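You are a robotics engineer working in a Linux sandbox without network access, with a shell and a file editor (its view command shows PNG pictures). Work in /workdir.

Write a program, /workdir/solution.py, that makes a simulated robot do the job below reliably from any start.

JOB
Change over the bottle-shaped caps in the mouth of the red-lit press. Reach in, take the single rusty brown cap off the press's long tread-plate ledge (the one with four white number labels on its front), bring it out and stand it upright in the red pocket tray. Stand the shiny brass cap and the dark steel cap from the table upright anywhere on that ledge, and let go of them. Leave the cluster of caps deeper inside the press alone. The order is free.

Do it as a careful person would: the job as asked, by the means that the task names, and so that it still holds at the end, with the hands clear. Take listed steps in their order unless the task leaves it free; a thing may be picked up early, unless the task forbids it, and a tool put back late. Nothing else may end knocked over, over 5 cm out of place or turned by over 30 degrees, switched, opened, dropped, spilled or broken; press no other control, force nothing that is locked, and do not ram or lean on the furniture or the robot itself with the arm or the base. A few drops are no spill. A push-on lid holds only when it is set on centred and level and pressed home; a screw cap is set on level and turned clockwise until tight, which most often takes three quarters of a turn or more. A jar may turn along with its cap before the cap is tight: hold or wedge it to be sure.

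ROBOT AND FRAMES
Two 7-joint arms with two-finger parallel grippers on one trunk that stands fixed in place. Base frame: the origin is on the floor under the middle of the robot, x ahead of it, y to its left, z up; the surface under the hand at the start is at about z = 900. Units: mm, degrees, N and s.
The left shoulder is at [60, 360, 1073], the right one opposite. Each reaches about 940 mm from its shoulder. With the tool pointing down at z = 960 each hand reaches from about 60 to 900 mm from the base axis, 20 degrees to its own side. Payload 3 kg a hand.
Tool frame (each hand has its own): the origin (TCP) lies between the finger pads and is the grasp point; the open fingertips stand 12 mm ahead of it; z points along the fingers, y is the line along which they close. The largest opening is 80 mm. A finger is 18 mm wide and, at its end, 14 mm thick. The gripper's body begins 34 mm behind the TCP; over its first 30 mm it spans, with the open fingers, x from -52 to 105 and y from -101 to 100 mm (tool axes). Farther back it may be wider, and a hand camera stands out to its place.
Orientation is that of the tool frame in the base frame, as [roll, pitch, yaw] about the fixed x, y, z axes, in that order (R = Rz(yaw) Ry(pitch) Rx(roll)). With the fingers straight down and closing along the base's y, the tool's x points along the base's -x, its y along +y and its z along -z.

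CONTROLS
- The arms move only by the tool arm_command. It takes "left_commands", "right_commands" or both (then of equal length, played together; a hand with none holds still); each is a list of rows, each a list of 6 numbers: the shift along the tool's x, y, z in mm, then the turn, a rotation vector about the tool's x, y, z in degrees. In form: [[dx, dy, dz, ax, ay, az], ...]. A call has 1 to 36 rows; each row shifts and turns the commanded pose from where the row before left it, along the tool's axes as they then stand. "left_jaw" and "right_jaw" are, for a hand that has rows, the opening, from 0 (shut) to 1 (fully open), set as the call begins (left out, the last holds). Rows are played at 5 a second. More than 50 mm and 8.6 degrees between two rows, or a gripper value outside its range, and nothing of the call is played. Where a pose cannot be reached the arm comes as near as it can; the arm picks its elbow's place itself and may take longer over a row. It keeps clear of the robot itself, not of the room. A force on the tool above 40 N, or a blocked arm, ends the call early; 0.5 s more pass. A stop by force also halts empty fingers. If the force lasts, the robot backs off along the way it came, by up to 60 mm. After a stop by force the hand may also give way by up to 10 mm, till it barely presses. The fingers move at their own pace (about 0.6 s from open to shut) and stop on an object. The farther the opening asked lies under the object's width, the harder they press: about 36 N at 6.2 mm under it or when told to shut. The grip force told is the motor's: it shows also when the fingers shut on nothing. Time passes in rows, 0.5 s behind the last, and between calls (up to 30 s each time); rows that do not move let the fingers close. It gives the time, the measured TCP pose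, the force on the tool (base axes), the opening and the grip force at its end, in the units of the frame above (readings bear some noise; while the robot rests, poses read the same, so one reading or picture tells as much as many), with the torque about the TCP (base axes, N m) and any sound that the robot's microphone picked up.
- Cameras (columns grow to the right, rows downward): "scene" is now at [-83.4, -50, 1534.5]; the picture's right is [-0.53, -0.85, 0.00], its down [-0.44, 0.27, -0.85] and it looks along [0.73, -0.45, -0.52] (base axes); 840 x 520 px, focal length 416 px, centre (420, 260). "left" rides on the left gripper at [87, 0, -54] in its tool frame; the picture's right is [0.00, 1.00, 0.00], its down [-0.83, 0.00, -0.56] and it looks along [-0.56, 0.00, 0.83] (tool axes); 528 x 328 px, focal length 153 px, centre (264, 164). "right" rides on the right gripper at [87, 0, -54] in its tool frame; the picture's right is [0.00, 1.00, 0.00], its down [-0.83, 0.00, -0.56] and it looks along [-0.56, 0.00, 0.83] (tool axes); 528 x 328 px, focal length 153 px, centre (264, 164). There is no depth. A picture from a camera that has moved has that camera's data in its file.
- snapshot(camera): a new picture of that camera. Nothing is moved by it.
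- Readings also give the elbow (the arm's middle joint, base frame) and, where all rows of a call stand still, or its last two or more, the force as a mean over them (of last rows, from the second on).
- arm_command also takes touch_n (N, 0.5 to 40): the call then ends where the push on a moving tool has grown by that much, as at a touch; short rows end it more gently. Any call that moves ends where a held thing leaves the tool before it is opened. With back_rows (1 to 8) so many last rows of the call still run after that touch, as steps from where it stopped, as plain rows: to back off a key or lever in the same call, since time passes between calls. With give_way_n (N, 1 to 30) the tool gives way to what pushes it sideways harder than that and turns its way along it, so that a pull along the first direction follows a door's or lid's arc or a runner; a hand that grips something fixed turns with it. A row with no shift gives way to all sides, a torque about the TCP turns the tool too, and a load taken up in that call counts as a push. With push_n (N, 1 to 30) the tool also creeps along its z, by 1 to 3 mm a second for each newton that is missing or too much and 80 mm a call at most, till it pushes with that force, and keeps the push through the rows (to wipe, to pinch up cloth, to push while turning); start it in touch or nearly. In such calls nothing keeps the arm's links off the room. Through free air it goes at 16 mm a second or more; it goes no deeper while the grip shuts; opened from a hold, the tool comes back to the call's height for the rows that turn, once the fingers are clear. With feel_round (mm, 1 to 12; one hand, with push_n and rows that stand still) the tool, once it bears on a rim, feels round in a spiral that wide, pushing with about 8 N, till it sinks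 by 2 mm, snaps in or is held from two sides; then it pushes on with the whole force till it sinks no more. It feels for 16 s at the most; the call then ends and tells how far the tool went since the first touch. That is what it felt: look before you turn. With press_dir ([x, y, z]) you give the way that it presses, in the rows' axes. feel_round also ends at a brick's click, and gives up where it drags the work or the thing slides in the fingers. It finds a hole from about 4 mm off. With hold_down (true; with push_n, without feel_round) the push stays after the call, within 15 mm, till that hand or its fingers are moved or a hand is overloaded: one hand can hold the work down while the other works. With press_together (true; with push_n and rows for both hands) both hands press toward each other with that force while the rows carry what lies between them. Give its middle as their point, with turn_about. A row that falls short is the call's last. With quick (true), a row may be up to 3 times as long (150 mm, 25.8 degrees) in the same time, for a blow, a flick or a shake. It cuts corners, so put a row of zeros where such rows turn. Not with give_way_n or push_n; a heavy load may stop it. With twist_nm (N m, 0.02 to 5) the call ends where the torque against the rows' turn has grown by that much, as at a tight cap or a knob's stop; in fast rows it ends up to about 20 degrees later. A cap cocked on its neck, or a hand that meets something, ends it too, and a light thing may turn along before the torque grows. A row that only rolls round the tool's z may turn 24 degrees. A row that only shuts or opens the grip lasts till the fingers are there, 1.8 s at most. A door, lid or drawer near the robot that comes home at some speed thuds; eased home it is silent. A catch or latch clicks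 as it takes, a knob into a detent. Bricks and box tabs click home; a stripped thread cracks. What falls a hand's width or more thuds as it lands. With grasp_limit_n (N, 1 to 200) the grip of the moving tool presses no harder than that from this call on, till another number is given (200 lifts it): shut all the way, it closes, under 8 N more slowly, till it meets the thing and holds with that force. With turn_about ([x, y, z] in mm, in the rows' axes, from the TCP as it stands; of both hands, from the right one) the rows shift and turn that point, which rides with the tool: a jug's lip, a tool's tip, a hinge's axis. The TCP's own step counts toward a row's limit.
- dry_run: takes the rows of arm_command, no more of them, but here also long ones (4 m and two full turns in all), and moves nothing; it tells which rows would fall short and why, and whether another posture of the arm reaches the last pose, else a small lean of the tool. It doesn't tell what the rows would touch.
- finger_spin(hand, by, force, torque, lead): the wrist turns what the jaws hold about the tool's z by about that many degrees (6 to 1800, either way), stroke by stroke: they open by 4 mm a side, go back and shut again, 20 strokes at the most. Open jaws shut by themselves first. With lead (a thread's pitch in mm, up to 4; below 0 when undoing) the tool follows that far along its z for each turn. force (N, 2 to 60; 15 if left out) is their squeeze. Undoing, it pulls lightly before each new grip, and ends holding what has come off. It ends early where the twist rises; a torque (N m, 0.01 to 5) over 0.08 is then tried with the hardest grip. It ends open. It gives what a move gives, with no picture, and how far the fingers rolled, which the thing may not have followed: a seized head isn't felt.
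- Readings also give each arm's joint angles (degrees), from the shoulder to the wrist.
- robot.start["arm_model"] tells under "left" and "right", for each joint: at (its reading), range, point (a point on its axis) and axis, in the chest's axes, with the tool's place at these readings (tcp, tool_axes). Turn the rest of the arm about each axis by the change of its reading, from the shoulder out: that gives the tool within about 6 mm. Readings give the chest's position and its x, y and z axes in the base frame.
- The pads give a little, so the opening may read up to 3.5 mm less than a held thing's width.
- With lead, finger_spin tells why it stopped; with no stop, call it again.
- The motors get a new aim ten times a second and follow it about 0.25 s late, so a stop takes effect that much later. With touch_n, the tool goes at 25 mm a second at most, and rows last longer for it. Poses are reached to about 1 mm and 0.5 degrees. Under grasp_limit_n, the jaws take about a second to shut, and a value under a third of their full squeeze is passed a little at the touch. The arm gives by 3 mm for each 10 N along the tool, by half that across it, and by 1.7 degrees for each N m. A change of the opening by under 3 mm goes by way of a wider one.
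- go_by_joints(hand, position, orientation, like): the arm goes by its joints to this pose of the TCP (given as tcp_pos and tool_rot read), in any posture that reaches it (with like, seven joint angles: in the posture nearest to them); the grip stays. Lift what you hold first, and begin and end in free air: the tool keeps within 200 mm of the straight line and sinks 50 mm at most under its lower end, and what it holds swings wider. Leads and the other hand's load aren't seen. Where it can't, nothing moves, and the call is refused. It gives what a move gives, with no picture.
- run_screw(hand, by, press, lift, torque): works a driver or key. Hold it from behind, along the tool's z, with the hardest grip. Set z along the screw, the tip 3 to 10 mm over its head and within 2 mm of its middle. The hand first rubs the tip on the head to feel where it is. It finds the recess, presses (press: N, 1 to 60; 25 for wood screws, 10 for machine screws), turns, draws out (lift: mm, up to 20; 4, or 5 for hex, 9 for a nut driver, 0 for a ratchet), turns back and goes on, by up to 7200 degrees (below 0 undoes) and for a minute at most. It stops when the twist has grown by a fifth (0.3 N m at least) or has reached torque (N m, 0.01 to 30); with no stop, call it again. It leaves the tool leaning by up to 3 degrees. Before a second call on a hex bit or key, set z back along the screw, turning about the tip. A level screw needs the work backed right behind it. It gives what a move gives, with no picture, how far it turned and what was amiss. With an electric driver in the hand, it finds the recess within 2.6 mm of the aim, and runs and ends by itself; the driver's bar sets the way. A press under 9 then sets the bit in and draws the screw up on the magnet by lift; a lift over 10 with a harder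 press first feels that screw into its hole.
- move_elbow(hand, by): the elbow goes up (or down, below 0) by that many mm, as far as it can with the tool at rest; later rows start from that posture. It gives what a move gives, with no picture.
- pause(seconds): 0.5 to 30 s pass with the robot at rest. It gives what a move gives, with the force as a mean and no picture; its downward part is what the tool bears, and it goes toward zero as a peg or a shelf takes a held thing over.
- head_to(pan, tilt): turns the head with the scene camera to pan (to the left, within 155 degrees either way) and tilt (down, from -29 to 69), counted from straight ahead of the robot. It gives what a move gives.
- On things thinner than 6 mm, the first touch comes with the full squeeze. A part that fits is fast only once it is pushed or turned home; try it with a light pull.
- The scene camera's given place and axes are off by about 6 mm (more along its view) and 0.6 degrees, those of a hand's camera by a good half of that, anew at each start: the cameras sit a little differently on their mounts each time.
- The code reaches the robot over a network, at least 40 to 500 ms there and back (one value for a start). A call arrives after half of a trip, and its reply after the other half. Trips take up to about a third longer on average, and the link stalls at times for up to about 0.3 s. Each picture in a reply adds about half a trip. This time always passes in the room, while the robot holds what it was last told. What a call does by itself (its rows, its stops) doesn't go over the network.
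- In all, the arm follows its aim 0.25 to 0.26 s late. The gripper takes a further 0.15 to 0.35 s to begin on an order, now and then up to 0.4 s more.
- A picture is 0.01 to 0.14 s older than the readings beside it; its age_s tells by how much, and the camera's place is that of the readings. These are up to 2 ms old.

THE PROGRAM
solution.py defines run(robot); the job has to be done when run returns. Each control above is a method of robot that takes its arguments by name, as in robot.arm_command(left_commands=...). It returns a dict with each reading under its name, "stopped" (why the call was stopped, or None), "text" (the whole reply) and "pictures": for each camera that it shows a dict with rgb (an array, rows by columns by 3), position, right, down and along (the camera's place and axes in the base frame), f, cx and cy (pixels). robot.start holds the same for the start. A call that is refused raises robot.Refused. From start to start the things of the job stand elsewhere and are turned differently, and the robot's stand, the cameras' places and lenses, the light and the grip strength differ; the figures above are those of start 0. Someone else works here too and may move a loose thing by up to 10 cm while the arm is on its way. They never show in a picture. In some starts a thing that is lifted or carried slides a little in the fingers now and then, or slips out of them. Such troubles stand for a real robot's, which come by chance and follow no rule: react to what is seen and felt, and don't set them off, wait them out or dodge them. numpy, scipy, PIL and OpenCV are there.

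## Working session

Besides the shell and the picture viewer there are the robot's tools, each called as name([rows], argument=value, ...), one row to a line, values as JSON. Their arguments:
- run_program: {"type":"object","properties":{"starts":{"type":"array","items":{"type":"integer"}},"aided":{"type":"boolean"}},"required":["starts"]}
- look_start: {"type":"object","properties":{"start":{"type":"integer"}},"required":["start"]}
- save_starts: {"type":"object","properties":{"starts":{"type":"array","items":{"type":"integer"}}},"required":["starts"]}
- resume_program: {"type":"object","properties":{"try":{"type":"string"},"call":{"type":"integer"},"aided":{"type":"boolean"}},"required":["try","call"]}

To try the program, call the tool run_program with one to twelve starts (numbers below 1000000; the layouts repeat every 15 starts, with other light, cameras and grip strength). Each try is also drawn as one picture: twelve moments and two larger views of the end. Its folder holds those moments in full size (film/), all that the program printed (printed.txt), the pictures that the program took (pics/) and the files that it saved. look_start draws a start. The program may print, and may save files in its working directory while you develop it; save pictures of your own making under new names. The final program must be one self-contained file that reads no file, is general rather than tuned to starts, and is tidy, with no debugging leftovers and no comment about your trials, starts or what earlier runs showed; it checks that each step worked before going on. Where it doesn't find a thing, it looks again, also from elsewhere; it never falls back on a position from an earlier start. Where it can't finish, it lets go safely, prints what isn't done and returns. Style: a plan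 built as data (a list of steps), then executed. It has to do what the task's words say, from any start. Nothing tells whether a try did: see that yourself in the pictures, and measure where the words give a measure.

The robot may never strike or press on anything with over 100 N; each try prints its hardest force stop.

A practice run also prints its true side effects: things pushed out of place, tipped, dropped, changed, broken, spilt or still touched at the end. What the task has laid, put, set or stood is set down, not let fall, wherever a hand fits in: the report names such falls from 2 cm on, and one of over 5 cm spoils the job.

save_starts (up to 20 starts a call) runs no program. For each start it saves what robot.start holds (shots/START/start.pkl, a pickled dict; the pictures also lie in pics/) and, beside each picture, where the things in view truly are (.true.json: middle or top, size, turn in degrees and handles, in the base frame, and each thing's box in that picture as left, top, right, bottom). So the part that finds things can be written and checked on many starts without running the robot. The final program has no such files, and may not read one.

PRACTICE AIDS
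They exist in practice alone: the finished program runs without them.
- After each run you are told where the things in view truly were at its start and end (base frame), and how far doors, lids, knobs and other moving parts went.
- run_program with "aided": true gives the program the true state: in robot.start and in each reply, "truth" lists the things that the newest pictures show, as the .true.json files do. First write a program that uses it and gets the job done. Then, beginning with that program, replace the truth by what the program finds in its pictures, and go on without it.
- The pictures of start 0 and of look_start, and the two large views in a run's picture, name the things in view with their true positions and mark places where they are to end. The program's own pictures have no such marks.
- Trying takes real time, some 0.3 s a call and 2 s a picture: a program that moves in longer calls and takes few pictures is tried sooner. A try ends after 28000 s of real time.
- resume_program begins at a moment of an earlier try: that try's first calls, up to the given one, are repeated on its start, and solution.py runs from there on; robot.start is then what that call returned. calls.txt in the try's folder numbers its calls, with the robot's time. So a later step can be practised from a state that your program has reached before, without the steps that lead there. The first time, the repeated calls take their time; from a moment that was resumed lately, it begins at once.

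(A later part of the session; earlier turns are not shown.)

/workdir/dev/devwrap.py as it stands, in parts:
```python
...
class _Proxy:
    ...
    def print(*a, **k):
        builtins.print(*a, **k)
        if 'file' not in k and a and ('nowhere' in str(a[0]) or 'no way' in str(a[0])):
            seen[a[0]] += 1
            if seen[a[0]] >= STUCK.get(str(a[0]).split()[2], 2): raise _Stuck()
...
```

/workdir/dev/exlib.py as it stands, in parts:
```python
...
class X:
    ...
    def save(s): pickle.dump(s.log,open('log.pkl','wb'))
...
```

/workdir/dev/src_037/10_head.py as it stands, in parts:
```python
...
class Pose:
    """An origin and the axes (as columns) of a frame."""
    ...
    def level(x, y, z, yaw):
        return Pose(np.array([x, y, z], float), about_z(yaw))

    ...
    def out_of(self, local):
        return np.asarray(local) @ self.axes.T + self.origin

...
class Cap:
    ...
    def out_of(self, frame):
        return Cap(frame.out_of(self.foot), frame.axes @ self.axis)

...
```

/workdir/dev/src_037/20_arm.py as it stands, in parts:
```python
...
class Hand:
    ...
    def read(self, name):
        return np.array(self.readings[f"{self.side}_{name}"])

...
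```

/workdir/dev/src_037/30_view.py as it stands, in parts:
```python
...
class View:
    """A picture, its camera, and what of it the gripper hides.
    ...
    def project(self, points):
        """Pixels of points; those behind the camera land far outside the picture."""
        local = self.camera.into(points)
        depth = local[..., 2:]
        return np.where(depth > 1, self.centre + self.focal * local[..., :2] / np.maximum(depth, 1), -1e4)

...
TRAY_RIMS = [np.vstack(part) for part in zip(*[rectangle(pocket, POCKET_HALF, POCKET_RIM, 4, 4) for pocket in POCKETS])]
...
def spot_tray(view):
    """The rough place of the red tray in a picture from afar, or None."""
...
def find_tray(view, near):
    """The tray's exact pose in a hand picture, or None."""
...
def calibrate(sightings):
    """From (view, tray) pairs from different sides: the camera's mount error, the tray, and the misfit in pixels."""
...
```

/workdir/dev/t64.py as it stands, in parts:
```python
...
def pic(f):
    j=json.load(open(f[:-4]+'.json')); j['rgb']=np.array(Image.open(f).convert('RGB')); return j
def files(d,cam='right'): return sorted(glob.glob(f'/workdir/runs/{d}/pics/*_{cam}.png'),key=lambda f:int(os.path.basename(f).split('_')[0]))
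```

```bash
cd /workdir/runs/037_start447; ls; ls pics | wc -l; head -c 6000 calls.txt
```

```text
calls.txt
film
film.png
pics
printed.txt
solution.py
250
1 3.7 s arm_command
2 5.6 s arm_command
3 11.0 s go_by_joints
4 12.4 s pause
5 12.6 s snapshot
6 15.5 s go_by_joints
7 16.8 s pause
8 17.0 s snapshot
9 20.9 s go_by_joints
10 22.1 s pause
11 22.4 s snapshot
12 25.4 s go_by_joints
13 26.7 s pause
14 27.0 s snapshot
15 30.3 s go_by_joints
16 32.9 s go_by_joints
17 35.4 s go_by_joints
18 36.7 s pause
19 36.9 s snapshot
20 39.6 s go_by_joints
21 40.9 s pause
22 41.2 s snapshot
23 43.7 s go_by_joints
24 44.9 s pause
25 45.2 s snapshot
26 51.2 s go_by_joints
27 52.5 s pause
28 52.8 s snapshot
29 54.5 s arm_command
30 56.2 s arm_command
31 58.8 s go_by_joints
32 60.0 s pause
33 60.3 s snapshot
34 63.9 s go_by_joints
35 65.2 s pause
36 65.5 s snapshot
37 71.5 s go_by_joints
38 72.7 s pause
39 73.0 s snapshot
40 76.2 s arm_command
41 77.5 s pause
42 77.8 s snapshot
43 79.6 s arm_command
44 82.0 s arm_command
45 84.1 s arm_command
46 88.1 s arm_command
47 89.4 s pause
48 89.6 s snapshot
49 95.2 s go_by_joints
50 96.9 s go_by_joints
51 98.2 s pause
52 98.4 s snapshot
53 101.4 s go_by_joints
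54 102.6 s pause
55 102.9 s snapshot
56 105.9 s arm_command
57 107.2 s pause
58 107.4 s snapshot
59 110.0 s arm_command
60 114.6 s arm_command
61 115.8 s pause
62 116.1 s snapshot
63 119.6 s arm_command
64 122.0 s arm_command
65 123.3 s pause
66 123.5 s snapshot
67 125.5 s arm_command
68 127.2 s arm_command
69 129.7 s go_by_joints
70 131.0 s pause
71 131.3 s snapshot
72 133.7 s go_by_joints
73 135.7 s go_by_joints
74 137.4 s arm_command
75 140.1 s go_by_joints
76 141.4 s pause
77 141.7 s snapshot
78 144.8 s go_by_joints
79 146.1 s pause
80 146.3 s snapshot
81 149.6 s go_by_joints
82 150.6 s go_by_joints
83 151.9 s pause
84 152.2 s snapshot
85 166.2 s arm_command
86 168.0 s arm_command
87 169.4 s arm_command
88 171.2 s arm_command
89 176.1 s go_by_joints
90 178.3 s go_by_joints
91 179.6 s pause
92 179.9 s snapshot
93 181.6 s arm_command
94 183.4 s arm_command
95 186.9 s go_by_joints
96 189.2 s go_by_joints
97 190.5 s pause
98 190.7 s snapshot
99 194.0 s go_by_joints
100 195.2 s pause
101 195.5 s snapshot
102 203.6 s go_by_joints
103 206.7 s go_by_joints
104 207.9 s pause
105 208.2 s snapshot
106 210.0 s arm_command
107 211.7 s arm_command
108 215.6 s go_by_joints
109 218.4 s go_by_joints
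110 219.7 s pause
111 220.0 s snapshot
112 222.6 s go_by_joints
113 224.2 s go_by_joints
114 225.5 s pause
115 225.8 s snapshot
116 233.2 s go_by_joints
117 235.4 s go_by_joints
118 236.7 s pause
119 237.0 s snapshot
120 238.7 s arm_command
121 240.5 s arm_command
122 243.4 s go_by_joints
123 245.7 s go_by_joints
124 248.0 s go_by_joints
125 249.3 s pause
126 249.5 s snapshot
127 252.3 s go_by_joints
128 253.7 s go_by_joints
129 255.0 s pause
130 255.2 s snapshot
131 262.5 s go_by_joints
132 264.8 s go_by_joints
133 266.0 s pause
134 266.3 s snapshot
135 268.0 s arm_command
136 269.8 s arm_command
137 272.7 s go_by_joints
138 275.2 s go_by_joints
139 277.6 s go_by_joints
140 278.8 s pause
141 279.1 s snapshot
142 281.9 s go_by_joints
143 283.6 s go_by_joints
144 284.8 s pause
145 285.1 s snapshot
146 292.3 s go_by_joints
147 294.5 s go_by_joints
148 295.8 s pause
149 296.0 s snapshot
150 297.8 s arm_command
151 299.6 s arm_command
152 300.9 s arm_command
153 302.7 s arm_command
154 308.2 s go_by_joints
155 310.3 s go_by_joints
156 311.6 s pause
157 311.9 s snapshot
158 313.7 s arm_command
159 315.4 s arm_command
160 317.9 s go_by_joints
161 319.2 s pause
162 319.4 s snapshot
163 322.1 s go_by_joints
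164 323.4 s pause
165 323.7 s snapshot
166 329.8 s go_by_joints
167 331.1 s pause
168 331.4 s snapshot
169 334.6 s arm_command
170 335.9 s pause
171 336.1 s snapshot
172 338.2 s arm_command
173 340.8 s arm_command
174 342.9 s arm_command
175 344.7 s arm_command
176 346.0 s pause
177 346.2 s snapshot
178 351.6 s go_by_joints
179 354.7 s go_by_joints
180 356.0 s pause
181 356.3 s snapshot
182 361.0 s go_by_joints
183 362.2 s pause
184 362.5 s snapshot
185 366.8 s arm_command
186 373.2 s arm_command
187 375.8 s arm_command
188 378.1 s arm_command
189 379.4 s pause
190 379.7 s snapshot
191 382.1 s go_by_joints
192 383.3 s pause
193 383.6 s snapshot
194 389.9 s go_by_joints
195 392.7 s go_by_joints
196 395.5 s go_by_joints
197 396.8 s pause
198 397.0 s snapshot
199 400.0 s arm_command
200 401.3 s pause
201 401.6 s snapshot
202 403.4 s arm_command
203 405.8 s arm_command
204 408.0 s arm_command
205 409.9 s arm_command
206 411.2 s pause
207 411.5 s snapshot
208 417.6 s go_by_joints
209 420.4 s go_by_joints
210 423.2 s go_by_joints
211 424.5 s pause
212 424.8 s snapshot
213 429.3 s arm_command
214 432.9 s arm_command
215 434.6 s arm_command
216 438.8 s go_by_joints
217 441.7 s go_by_joints
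218 444.6 s go_by_joints
219 445.9 s pause
220 446.2 s snapshot
221 448.8 s arm_command
222 454.4 s arm_command
223 456.9 s arm_command
224 459.3 s arm_command
225 460.6 s pause
226 460.8 s snapshot
227 466.2 s go_by_joints
228 467.5 s pause
229 467.8 s snapshot
230 469.6 s arm_command
231 471.4 s arm_command
232 473.8 s go_by_joints
233 475.1 s pause
234 475.4 s snapshot
235 478.0 s go_by_joints
236 479.3 s pause
237 479.6 s snapshot
238 485.4 s go_by_joints
239 486.7 s pause
240 487.0 s snapshot
241 490.2 s arm_command
242 491.4 s pause
243 491.7 s snapshot
244 493.5 s arm_command
245 496.1 s arm_command
246 498.3 s arm_command
247 500.1 s arm_command
248 501.3 s pause
249 501.6 s snapshot
250 507.0 s go_by_joints
251 508.3 s pause
252 508.5 s snapshot
253 513.0 s arm_command
254 520.4 s arm_command
255 522.9 s arm_command
256 527.6 s go_by_joints
257 530.6 s go_by_joints
258 531.9 s pause
259 532.2 s snapshot
260 534.8 s arm_command
261 540.1 s arm_command
262 542.7 s arm_command
263 545.1 s arm_command
264 546.4 s pause
265 546.6 s snapshot
266 548.5 s arm_command
267 550.3 s arm_command
268 553.3 s go_by_joints
269 554.5 s pause
270 554.8 s snapshot
271 558.1 s go_by_joints
272 559.1 s go_by_joints
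273 560.4 s pause
274 560.7 s snapshot
275 572.7 s go_by_joints
276 574.8 s go_by_joints
277 576.1 s paus
```

```bash
cd /workdir/dev; cat upics.py; cat t76.py; ls ../runs/037_start447/pics | head -60; cat src/34_caps.py
```

```text
import sys,glob,cv2,numpy as np
from PIL import Image
d=sys.argv[1]; ims=[]
for n in sys.argv[2:]:
    f=glob.glob(f'/workdir/runs/{d}/pics/{int(n):03d}_*.png')[0]
    im=np.array(Image.open(f).convert('RGB').resize((528,328))).copy(); cv2.putText(im,n,(3,16),0,0.6,(0,255,255),2); ims.append(im)
k=2 if len(ims)<=4 else 3
while len(ims)%k: ims.append(ims[0]*0)
Image.fromarray(np.vstack([np.hstack(ims[i:i+k]) for i in range(0,len(ims),k)])).save('/tmp/a.png')
exec(open('/workdir/dev/t64.py').read())
exec(open('/workdir/dev/sy.py').read())
def unaided(d,kind,nums):
    lay=int(d[9:])%15; F=files(d,'left' if lay==6 else 'right'); job=synth(lay,kind); cell=job.cell; tray,ledge=cell.tray,cell.ledge
    tray=spot_tray(View(pic(sorted(glob.glob(f'/workdir/runs/{d}/pics/*_scene.png'))[-1]))) or tray
    S=[]
    for f in F[1:5]:
        v=View(pic(f),80.); tray=find_tray(v,tray); S.append((v,tray))
    mount,tray,mis=calibrate(S); grey=table_grey(S[0][0],tray.origin); cell.tray=tray; V={}
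    for f in F:
        n=int(os.path.basename(f).split('_')[0])
        if n in nums: V[n]=View(pic(f),80.,mount,grey); V[n].mark_press(ledge)
    return job,V
def crops(V,kind,at,size=45):
    ims=[]
    for n,v in V.items():
        u=v.project(at[None])[0]; M=np.array([[3,0,135-3*u[0]],[0,3,135-3*u[1]]],float)
        a=cv2.warpAffine(np.uint8(v.rgb),M,(270,270),flags=cv2.INTER_CUBIC); b=cv2.warpAffine(np.uint8(cap_colour(v,kind,at[2])*(195-100*v.murky)+60*v.murky),M,(270,270))
        cv2.putText(a,str(n),(3,16),0,0.6,(0,255,255),2); ims.append(np.vstack([a,np.dstack([b]*3)]))
    while len(ims)%6: ims.append(ims[0]*0)
    Image.fromarray(np.vstack([np.hstack(ims[i:i+6]) for i in range(0,len(ims),6)])).save('/tmp/a.png')
if __name__=='__main__' and sys.argv[0]=='t76.py':
    job,V=unaided('035_start429','brass',(176,181,197,234,246,254,261,272,285,303,311,323))
    at=np.array([474,-299,918.]); crops(V,'brass',at)
    for n,v in V.items():
        print(n,[(job.cell.ledge.into(c.middle).round()[:2].tolist(),c.axis.round(1).tolist(),round(a,2)) for c,a in resting_caps(v,'brass',TABLE_Z,table_space(job.cell.ledge)) if np.linalg.norm(c.middle-at)<90])
000_left.json
000_left.png
000_right.json
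000_right.png
000_scene.json
000_scene.png
007_right.json
007_right.png
011_right.json
011_right.png
015_right.json
015_right.png
018_right.json
018_right.png
025_right.json
025_right.png
029_right.json
029_right.png
032_right.json
032_right.png
036_right.json
036_right.png
042_right.json
042_right.png
046_right.json
046_right.png
050_right.json
050_right.png
054_right.json
054_right.png
062_right.json
062_right.png
067_right.json
067_right.png
071_right.json
071_right.png
075_right.json
075_right.png
080_right.json
080_right.png
085_right.json
085_right.png
091_right.json
091_right.png
098_right.json
098_right.png
102_right.json
102_right.png
106_right.json
106_right.png
116_right.json
116_right.png
123_right.json
123_right.png
126_right.json
126_right.png
131_right.json
131_right.png
138_right.json
138_right.png
# -------------------------------------------------------------------- caps

CAP_PROFILE = np.array([(0, 50, 54, 58, 61, 62.5, 64, 64.5, 78),      # heights, and the radii there
                        (18.2, 18.2, 17, 14.5, 11, 9, 9, 7, 7)])
CAP_PARTS = [(4.0, 63.0), (62.0, 78.0)]
# How far inside the outlines of body and neck their colour ends; the steel cap's neck is bare, bright metal.
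COLOUR_INSETS = {"rusty": (0.0, 0.0), "brass": (0.5, 0.5), "steel": (1.5, -1.0)}
BORE_RADIUS = 2.6
NECK_RADIUS = 7.0
RESTING_BONUS = 0.04    # a cap that stands or lies flat is likelier than one that leans on something

# The ways in which a cap's pose may be varied in a fit: shifts and turns, by columns.
SLIDES = np.eye(6)[:, :2]
SLIDES_AND_SWIVELS = np.eye(6)[:, [0, 1, 5]]
MOVES_FREELY = np.eye(6)


def tints(view):
    """Red over green, green over blue, and brightness, as logarithms and against the table's grey."""
    red, green, blue = np.moveaxis(np.log((blur(view.rgb, 0.7) + 4) / (view.grey + 4)), -1, 0)
    return red - green, green - blue, green


def cap_colour(view, kind, height):
    """For each pixel, from 0 to 1, how much it has that cap's colour in the light at a height."""
    red, yellow, bright = tints(view)
    on_ledge = height > LEDGE_Z - 50
    glow = 0.0 if on_ledge else view.glow
    if kind == "rusty":
        return (ramp(yellow - 0.08 * red, 0.11, 0.19) * ramp(red - yellow, -0.08, 0.0)
                * ramp(red - 0.6 * glow, 1.1, 0.9) * ramp(yellow, 0.8, 0.7) * ramp(bright - 0.5 * red, -0.2, -0.4))
    if kind == "brass":
        return ramp(yellow - 0.3 * red, 0.22, 0.42) * ramp(yellow - 0.4 * red, 1.3, 1.1) * ramp(red, -0.15, -0.05)
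    dark_or_olive = np.maximum(ramp(bright, -0.15, -0.35), ramp(yellow - np.abs(red), 0.09, 0.15) * (bright < 0.5))
    return (ramp(yellow - 0.1 * red, 0.11, 0.19) * ramp(yellow, 0.45, 0.38)
            * ramp(red, -0.22, -0.12) * ramp(red - 0.9 * (glow + on_ledge), 0.4, 0.2) * dark_or_olive)


def varied(cap, twist):
    return Cap.around(cap.middle + twist[:3], Rotation.from_rotvec(twist[3:], degrees=True).apply(cap.axis))


class Patch:
    """Rays of a view through a square around a place, and how much of a cap's colour each one meets."""

    def __init__(self, view, kind, middle, reach=66.0, step=3.0):
        self.view, self.eye, self.bare_neck = view, view.camera.origin, kind == "steel"
        self.insets = np.array(COLOUR_INSETS[kind])[:, None]
        ahead = unit(middle - self.eye)
        right = unit(np.cross(view.camera.axes[:, 1], ahead))
        points = middle + level_grid((0, 0), reach, step, 0)[..., :2] @ [right, np.cross(ahead, right)]
        colour = sample(cap_colour(view, kind, middle[2]), view.project(points))
        if not self.bare_neck:
            colour = cv2.morphologyEx(colour, cv2.MORPH_CLOSE, cv2.getStructuringElement(cv2.MORPH_ELLIPSE, (5, 5)))
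        shown = view.shows(points)
        self.rays, self.colour = unit(points[shown] - self.eye), colour[shown]
        self.trust = 1 - 0.75 * sample(view.murky, view.project(points[shown]))

    def outlines(self, cap, softness):
        """How much each ray lies within the outlines of the body and of the neck."""
        eye = self.eye - cap.foot
        ranges = (self.rays @ (cap.middle - self.eye))[:, None] + np.linspace(-42, 42, 29)
        height = eye @ cap.axis + ranges * (self.rays @ cap.axis)[:, None]
        radial = np.sqrt(np.abs(eye @ eye + ranges * (ranges + 2 * (self.rays @ eye)[:, None]) - height ** 2))
        beside = radial - np.interp(height, *CAP_PROFILE)
        gaps = [np.maximum(beside, np.maximum(low - height, height - high)).min(1) for low, high in CAP_PARTS]
        return 0.5 - 0.5 * np.tanh((np.array(gaps) + self.insets) / softness)

    def expected(self, cap, softness):
        """The colour that each ray would meet on this cap."""
        body, neck = self.outlines(cap, softness)
        if not self.bare_neck:
            return np.maximum(body, neck)
        return body * (1 - neck) if (self.eye - cap.top) @ cap.axis > 0 else body

    def errors(self, cap, softness):
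        """Colour that is missing within the cap's outline, and (below zero) colour that is found outside it."""
        errors = self.expected(cap, softness) - self.colour
        return np.where(errors > 0, errors, errors * self.trust)

    def agreement(self, cap):
        """1 where the cap's outline holds all of the colour and nothing else."""
        expected = self.expected(cap, 1.0)
        both = np.minimum(expected, self.colour)
        return 2 * both.sum() / ((expected + both + self.trust * (self.colour - both)).sum() + 5)

    def merit(self, cap):
        """The agreement, and a bonus if a bare neck stands out from what is beside it: that tells neck from foot."""
        across = np.outer((-4, -2, 0, 2, 4, -12, 12), unit(np.cross(cap.axis, cap.middle - self.eye)))
        points = cap.foot + np.outer(range(66, 77, 2), cap.axis)[:, None] + across
        colours = np.log(sample(self.view.rgb, self.view.project(points)) + 4)
        contrast = np.abs(colours[:, :5, None] - colours[:, None, 5:]).max(-1).min(-1).mean(-1)
        in_sight = self.view.shows(points).all(1) * np.sqrt(1 - (cap.axis @ unit(cap.middle - self.eye)) ** 2)
        return self.agreement(cap) + 0.3 * np.mean(np.minimum(contrast, 0.6) * in_sight) * self.bare_neck


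def fit_cap(patches, cap, freedoms, softnesses=(8, 6, 4, 3, 2, 1.5, 1.5)):
    """The cap's pose that best explains the patches, and the poorest agreement among them."""
    def errors(trial, softness):
        return np.concatenate([patch.errors(trial, softness) for patch in patches])

    for softness in softnesses:
        now = errors(cap, softness)
        slopes = np.column_stack([(errors(varied(cap, 0.3 * way), softness) - now) / 0.3 for way in freedoms.T])
        weighted = slopes * np.where(now > 0, 0.5, 1.0)[:, None]
        change = np.linalg.solve(weighted.T @ slopes + 2e-3 * np.eye(freedoms.shape[1]), weighted.T @ now)
        cap = varied(cap, -freedoms @ change)
    return cap, min(patch.agreement(cap) for patch in patches)


def blobs(colour):
    """The middle pixels and areas of the spots of a colour."""
    count, _, stats, middles = cv2.connectedComponentsWithStats(np.uint8(blur(colour, 1.5) > 0.5))
    return [(middles[k], stats[k, cv2.CC_STAT_AREA]) for k in range(1, count)]


def resting_caps(view, kind, level, space):
    """The caps that may stand or lie at a level, inside a space, as (cap, agreement)."""
    found, colour = [], cap_colour(view, kind, level)
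    for pixel, area in blobs(colour * view.clear * (1 - view.murky)):
        middle = view.on_level(pixel, level + 25)
        local = view.camera.into(middle)
        size = area * local[2] ** 3 / np.linalg.norm(local) / view.focal ** 2
        if space.distance(middle) > 0 or not 200 < size < 4500:
            continue
        patches = [Patch(view, kind, middle, step=4.0)]
        found.append(fit_cap(patches, Cap(view.on_level(pixel, level + 34) - 34 * UP, UP), SLIDES))
        lying = view.on_level(pixel, level + CAP_RADIUS)
        guesses = [Cap(lying - 32 * heading(yaw), heading(yaw)) for yaw in range(0, 360, 20)]
        guess = max(guesses, key=patches[0].agreement)
        found += [fit_cap(patches, start, SLIDES_AND_SWIVELS) for start in (guess, Cap(guess.top, -guess.axis))]
    return found


def cap_from_views(views, kind, near):
    """The pose, however it leans, of a cap that was seen from several sides, and the agreement."""
    patches = [Patch(view, kind, near.middle, step=2.5) for view in views]

    def fitted(middle, axis, freedoms, bonus=0.0):
        cap, agreement = fit_cap(patches, Cap.around(middle, axis), freedoms)
        return bonus + np.mean([patch.merit(cap) for patch in patches]), cap, agreement

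    axes = [near.axis, -near.axis] + [unit(heading(yaw) + 0.3 * UP) for yaw in range(0, 360, 90)]
    free = max((fitted(near.middle, axis, MOVES_FREELY) for axis in axes), key=itemgetter(0))
    flat = heading(azimuth_of(free[1].axis))
    floor = free[1].middle * LEVEL + UP * (LEDGE_Z if near.middle[2] > LEDGE_Z else TABLE_Z)
    resting = [fitted(floor + CAP_RADIUS * UP, way * flat, SLIDES_AND_SWIVELS, RESTING_BONUS) for way in (1, -1)]
    resting.append(fitted(floor + CAP_HEIGHT / 2 * UP, UP, SLIDES, RESTING_BONUS))
    return max(resting + [free], key=itemgetter(0))[1:]


def find_top(view, cap, sideways, lengthways=0.0):
    """The middle of a cap's top face, seen from close above, by the rims of its bore and neck; or None.

    It is looked for within so many mm of where cap has it, across and along the line of sight.
    """
    bright = np.log(blur(view.rgb.mean(-1), 0.5) + 8)
    top = cap.top
    sight = unit(top - view.camera.origin)
    across = unit(np.cross(cap.axis, view.camera.axes[:, 1]))
    face = np.array([across, np.cross(cap.axis, across)])
    spokes = np.array([heading(angle)[:2] for angle in range(0, 360, 15)]) @ face

    def step_at(tops, radius):
        inner, outer = (sample(bright, view.project(tops[:, None] + spokes * (radius + d))) for d in (-0.45, 0.45))
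        return np.tanh((outer - inner) / 0.25)

    for reach, depth, step in ((sideways, lengthways, 0.5), (0.6, 0.0, 0.1)):
        flat = level_grid((0, 0), reach, step, 0)[..., :2].reshape(-1, 2) @ face
        tops = np.vstack([top + flat + sight * d for d in np.arange(0, depth + 1, 5.0)])
        bore, rim = step_at(tops, BORE_RADIUS).mean(1), np.abs(step_at(tops, NECK_RADIUS)).mean(1)
        best = np.argmax(bore + rim)
        top = tops[best]
    if bore[best] < 0.6 or rim[best] < 0.4:
        return None
    sight = top - view.camera.origin
    return top - sight * ((top - cap.top) @ cap.axis) / (sight @ cap.axis)


def held_cap(view, kind, tool, before):
    """Where a cap sits in the fingers, given where it sat before (both in the tool frame); or None."""
    cap = before.out_of(tool)
    top = find_top(view, cap, 4)
    if top is not None and abs((top - cap.top) @ np.cross(tool.axes[:, 1], cap.axis)) < 1.8:
        return cap.shifted(top - cap.top).into(tool)
    top = find_top(view, cap, 16, 20)
    if top is None:
        return None
    patch = Patch(view, kind, cap.foot + 50 * cap.axis, 40, 1.5)
    sight = unit(top - view.camera.origin)
    axes = Rotation.from_rotvec(np.outer(np.arange(-39, 40, 3), tool.axes[:, 1]), degrees=True).apply(cap.axis)
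    slid = [Cap(top + sight * depth - axis * CAP_HEIGHT, axis) for depth in range(-4, 29, 2) for axis in axes]
    return max(slid, key=patch.agreement).into(tool)


class Clutter:
    """The green things on the table (a sponge, another tray), mapped as an obstacle."""
    REACH, STEP = 900.0, 6.0

    def __init__(self, middle):
        self.grid = level_grid(middle, self.REACH, self.STEP, TABLE_Z + 20)
        self.taken = np.zeros(self.grid.shape[:2], np.uint8)
        self.nearest = np.full(self.taken.shape, self.REACH)

    def update(self, view):
        red, yellow, bright = tints(view)
        green = (red < -0.2) & (yellow > 0.12) & (bright < 0.25)
        bare = (np.abs(red) < 0.1) & (np.abs(yellow) < 0.08)
        seen = view.shows(self.grid) & (unit(view.camera.origin - self.grid)[..., 2] > 0.55)
        for colour, taken in ((bare, 0), (green, 1)):
            cells = np.uint8(sample(np.float32(colour), view.project(self.grid)) > 0.5)
            self._mark(seen & (cv2.morphologyEx(cells, cv2.MORPH_OPEN, np.ones((3, 3))) > 0), taken)

    def make_way(self, cap):
        """The map errs on the large side; where a cap lies, there is room for the shut fingers."""
        spine = cap.foot + np.outer(np.linspace(-10, CAP_HEIGHT + 10, 12), cap.axis)
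        self._mark(np.linalg.norm((self.grid[:, :, None] - spine) * LEVEL, axis=-1).min(-1) < CAP_RADIUS + 9, 0)

    def _mark(self, cells, taken):
        self.taken[cells] = taken
        if self.taken.any():
            self.nearest = distance_transform_edt(1 - self.taken) * self.STEP

    def distance(self, points):
        cells = np.clip((points - self.grid[0, 0])[..., :2] / self.STEP, 0, len(self.grid) - 1)
        beside, above = sample(self.nearest, cells[..., ::-1]), points[..., 2] - TABLE_Z - TRAY_HEIGHT
        return np.where(beside > 0, np.hypot(beside, np.maximum(above, 0)), above)
```

```bash
cd /workdir/dev; python upics.py 037_start447 29 32 36 42 46 50 54 62 67 71 75 80; cp /tmp/a.png /tmp/a1.png; python upics.py 037_start447 85 91 98 102 106 116 123 126 131 138; cp /tmp/a.png /tmp/a2.png; ls ../runs/037_start447/pics/*.png | sed 's/.*\///' | tr '\n' ' '
```

```text
000_left.png 000_right.png 000_scene.png 007_right.png 011_right.png 015_right.png 018_right.png 025_right.png 029_right.png 032_right.png 036_right.png 042_right.png 046_right.png 050_right.png 054_right.png 062_right.png 067_right.png 071_right.png 075_right.png 080_right.png 085_right.png 091_right.png 098_right.png 102_right.png 106_right.png 116_right.png 123_right.png 126_right.png 131_right.png 138_right.png 142_right.png 147_right.png 155_right.png 159_right.png 164_right.png 172_right.png 176_right.png 181_right.png 190_right.png 195_right.png 198_right.png 202_right.png 205_right.png 211_right.png 217_right.png 220_right.png 227_right.png 230_right.png 236_right.png 239_right.png 245_right.png 251_right.png 260_right.png 266_right.png 270_right.png 275_right.png 278_right.png 281_right.png 285_right.png 291_right.png 294_right.png 302_right.png 308_right.png 314_right.png 318_right.png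 322_right.png 332_right.png 336_right.png 341_right.png 346_right.png 350_right.png 354_right.png 360_right.png 364_right.png 368_right.png 380_right.png 384_right.png 393_right.png 396_right.png 399_right.png 402_right.png 405_right.png 409_right.png 412_right.png 416_right.png 421_right.png 426_right.png 431_right.png 436_right.png 440_right.png 443_right.png 448_right.png 453_right.png 459_right.png 464_right.png 469_right.png 472_right.png 477_right.png 483_right.png 490_right.png 494_right.png 497_right.png 500_right.png 503_right.png 506_right.png 511_right.png 516_right.png 521_right.png 525_right.png 529_right.png 532_right.png 537_right.png 542_right.png 546_right.png 549_right.png 552_right.png 556_right.png 559_right.png 563_right.png 566_right.png 571_right.png 576_right.png 582_right.png 585_right.png 589_right.png 
```

View /tmp/a1.png

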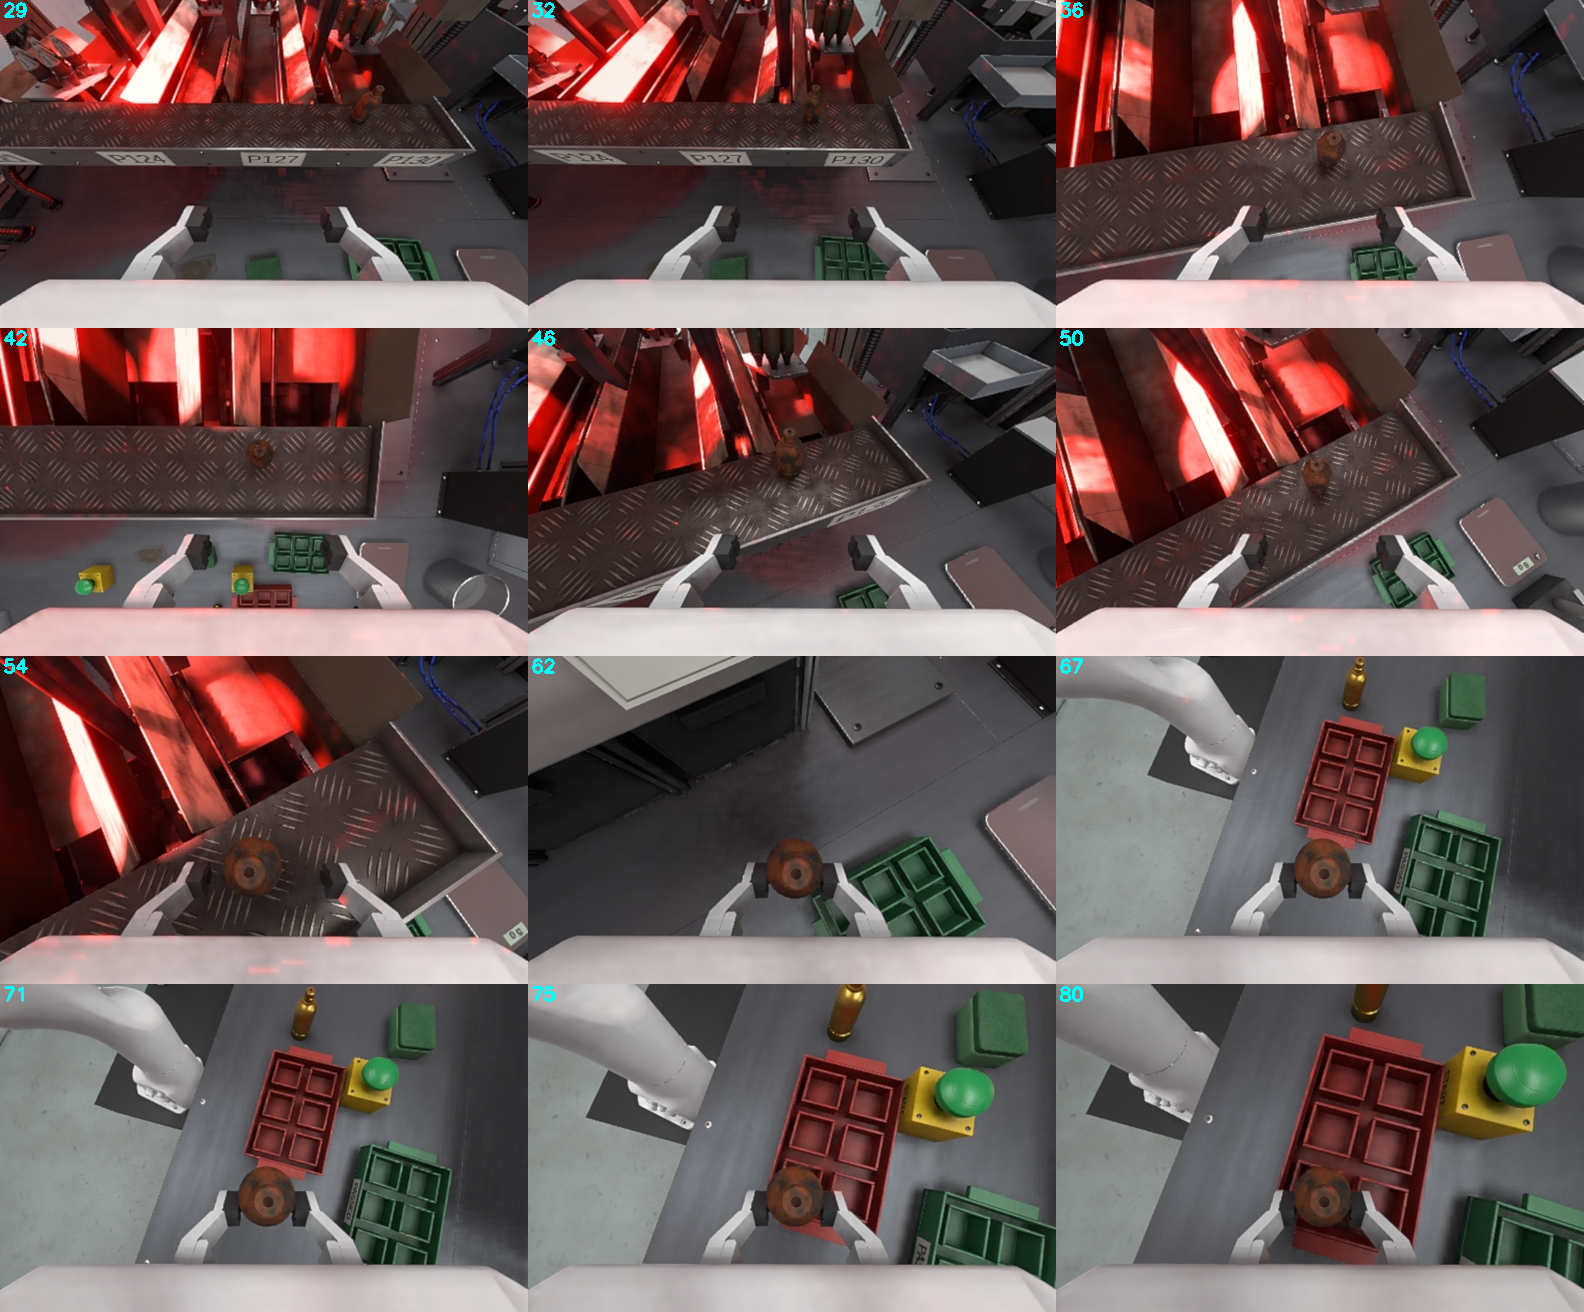

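View /tmp/a2.png

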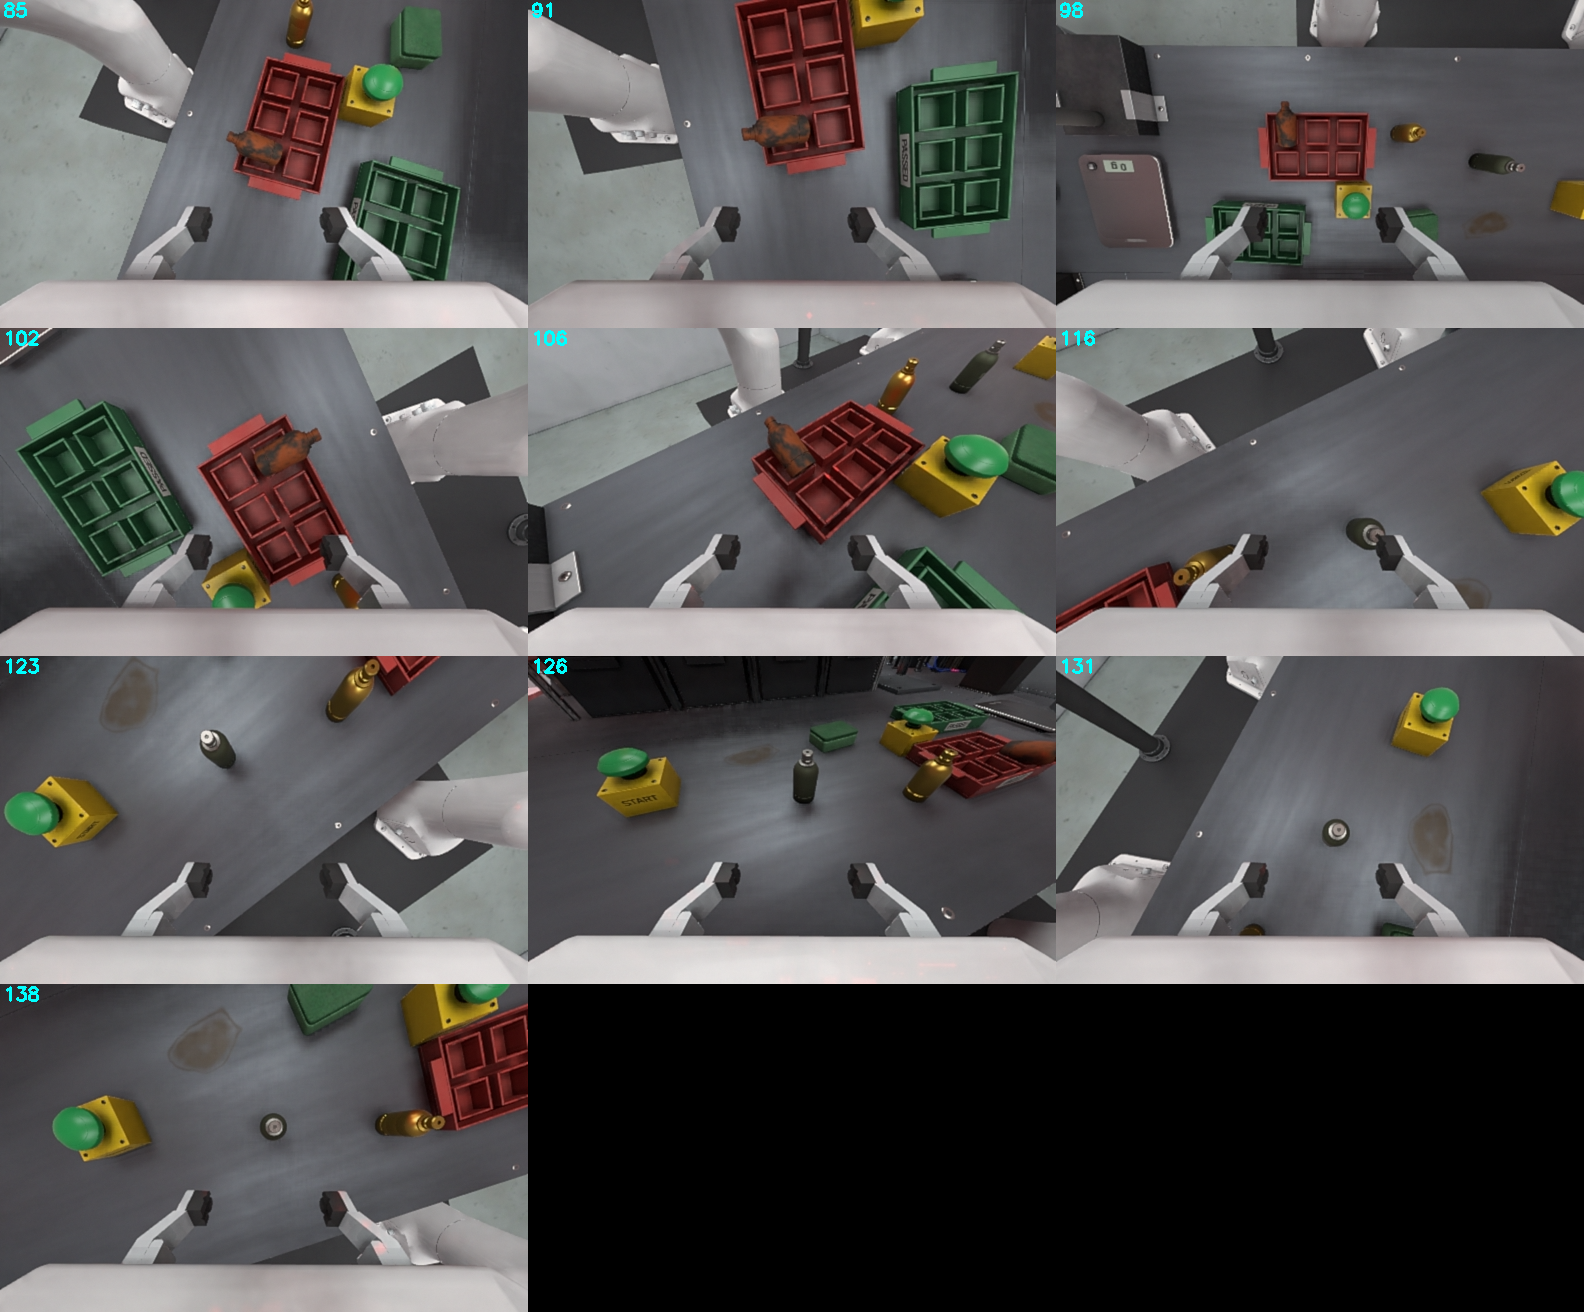

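```bash
cd /workdir/dev; cat t64.py | head -30; cat > t80.py <<'E'
exec(open('/workdir/dev/t64.py').read())
exec(open('/workdir/dev/sy.py').read())
np.set_printoptions(precision=2,suppress=True,linewidth=160)
d=sys.argv[1]; lay=int(d[9:])%15; F=files(d,'left' if lay==6 else 'right')
tray=spot_tray(View(pic(sorted(glob.glob(f'/workdir/runs/{d}/pics/*_scene.png'))[-1])))
print('spot',tray.origin)
S=[]
for f in F[1:5]:
    v=View(pic(f),80.); tray=find_tray(v,tray); S.append((v,tray)); print(f[-14:],tray.origin,tray.yaw, v.camera.origin)
mount,tray,mis=calibrate(S); print(mount,tray.origin,tray.yaw,mis)
E
python t80.py 037_start447; python t80.py 037_start446; python upics.py 037_start447 7 11 15 18
```

```text
exec(open('/workdir/dev/rp.py').read())
import json
def pic(f):
    j=json.load(open(f[:-4]+'.json')); j['rgb']=np.array(Image.open(f).convert('RGB')); return j
def files(d,cam='right'): return sorted(glob.glob(f'/workdir/runs/{d}/pics/*_{cam}.png'),key=lambda f:int(os.path.basename(f).split('_')[0]))
spot [ 386.45 -443.4   900.  ]
/007_right.png [ 380.05 -428.28  900.  ] -0.6125975684877266 [ 398.3 -442.2 1226.8]
/011_right.png [ 380.42 -417.54  900.  ] -0.20013101303156647 [ 386.5 -445.6 1105.9]
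/015_right.png [ 375.72 -443.83  900.  ] -0.3806108333648157 [ 386.8 -399.4 1106.5]
/018_right.png [ 381.42 -427.75  900.  ] -0.497450099532551 [ 465.5 -475.6 1103.4]
[  8.56  10.93  -8.52   0.48   1.38 -15.12] [ 383.57 -432.47  900.  ] 14.654244225550402 0.280438191813123
spot [ 276.74 -262.49  900.  ]
/007_right.png [ 278.05 -282.01  900.  ] -0.03274366316907597 [ 287.4 -263.3 1229.9]
/010_right.png [ 278.11 -279.82  900.  ] 0.026631641596577313 [ 293.2 -291.5 1109.4]
/014_right.png [ 281.31 -283.59  900.  ] 0.01881029255052933 [ 283.4 -262.9 1110.1]
/017_right.png [ 277.18 -281.65  900.  ] 0.0421933722610477 [ 376.7 -283.8 1107.2]
[ 0.18  2.02  1.45 -0.22  0.1   0.82] [ 281.17 -280.4   900.  ] -0.7864667607692647 0.1308119536659044
```

View /tmp/a.png

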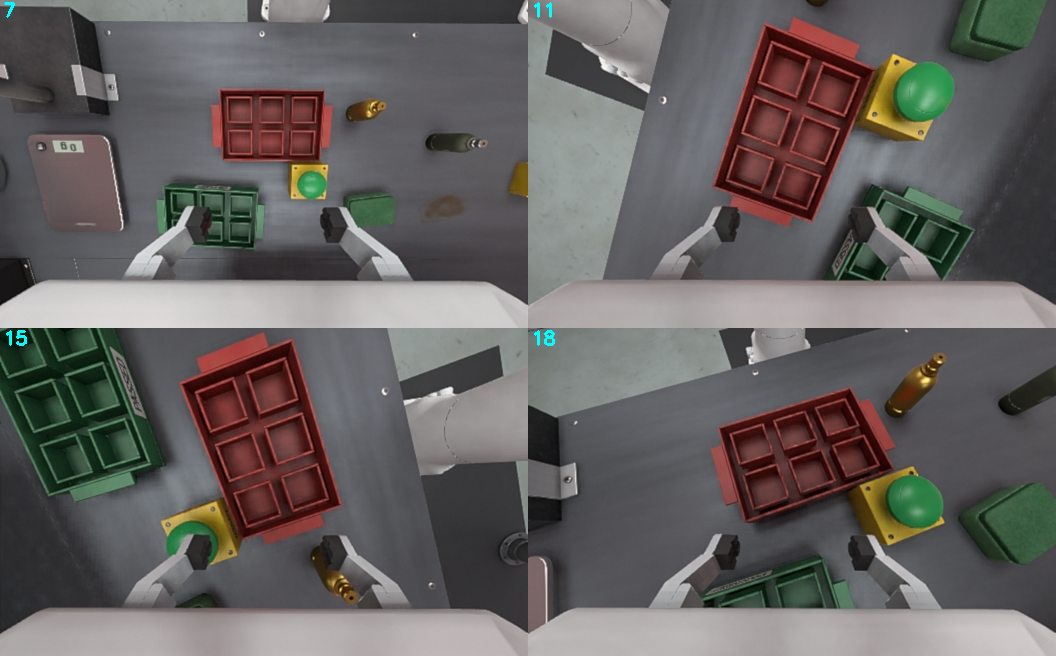

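```bash
cd /workdir/dev; cat ../runs/037_start447/pics/011_right.json; echo; cat > t81.py <<'E'
exec(open('/workdir/dev/t64.py').read())
exec(open('/workdir/dev/sy.py').read())
np.set_printoptions(precision=2,suppress=True,linewidth=160)
d='037_start447'; F=files(d,'right')
tray=Pose.level(377,-430,900,0); ims=[]
for f in F[1:5]+F[15:17]:
    v=View(pic(f),80.); t=find_tray(v,tray); print(f[-14:],t and (t.origin,t.yaw), v.camera.origin, v.camera.axes.T.ravel())
    im=cv2.resize(np.uint8(v.rgb),None,fx=1.5,fy=1.5,interpolation=cv2.INTER_CUBIC)
    for p in v.project(tray.out_of(TRAY_RIMS[0])): cv2.circle(im,tuple(np.int32(np.round((p+0.5)*1.5))),1,(0,255,255),-1)
    for p in v.project(np.array([[485,-355,978.],[347,-255,978],[406,-75,978]])): cv2.circle(im,tuple(np.int32(np.round((p+0.5)*1.5))),3,(255,0,255),-1)
    ims.append(im)
Image.fromarray(np.vstack([np.hstack(ims[i:i+2]) for i in (0,2,4)])).save('/tmp/a.png')
E
python t81.py
```

```text
{"position": [386.5, -445.6, 1105.9], "right": [0.9396, 0.3421, 0.0018], "down": [0.3393, -0.9324, 0.1246], "along": [0.0443, -0.1165, -0.9922], "f": 153.2, "cx": 264.0, "cy": 164.0, "age_s": 0.024}
/007_right.png (array([ 380.05, -428.28,  900.  ]), np.float64(-0.6125127161837042)) [ 398.3 -442.2 1226.8] [ 0.    1.   -0.    0.98 -0.    0.18  0.18 -0.   -0.98]
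/011_right.png (array([ 379.81, -417.55,  900.  ]), np.float64(-0.6885737618718716)) [ 386.5 -445.6 1105.9] [ 0.94  0.34  0.    0.34 -0.93  0.12  0.04 -0.12 -0.99]
/015_right.png (array([ 375.83, -438.82,  900.  ]), np.float64(-0.31763292181670894)) [ 386.8 -399.4 1106.5] [-0.94  0.34  0.    0.34  0.93  0.12  0.04  0.12 -0.99]
/018_right.png (array([ 381.39, -427.72,  900.  ]), np.float64(-0.5347220094414804)) [ 465.5 -475.6 1103.4] [ 0.34  0.94 -0.    0.92 -0.34 -0.22 -0.21  0.08 -0.98]
/071_right.png (array([ 377.25, -432.67,  900.  ]), np.float64(-0.299242750342156)) [ 350.7 -542.5 1172.4] [ 0.97  0.26 -0.    0.25 -0.96 -0.14 -0.04  0.13 -0.99]
/075_right.png (array([ 375.87, -412.6 ,  900.  ]), np.float64(-0.6209619407756419)) [ 333.  -477.1 1102.7] [ 0.97  0.26  0.    0.25 -0.96 -0.14 -0.03  0.13 -0.99]
```

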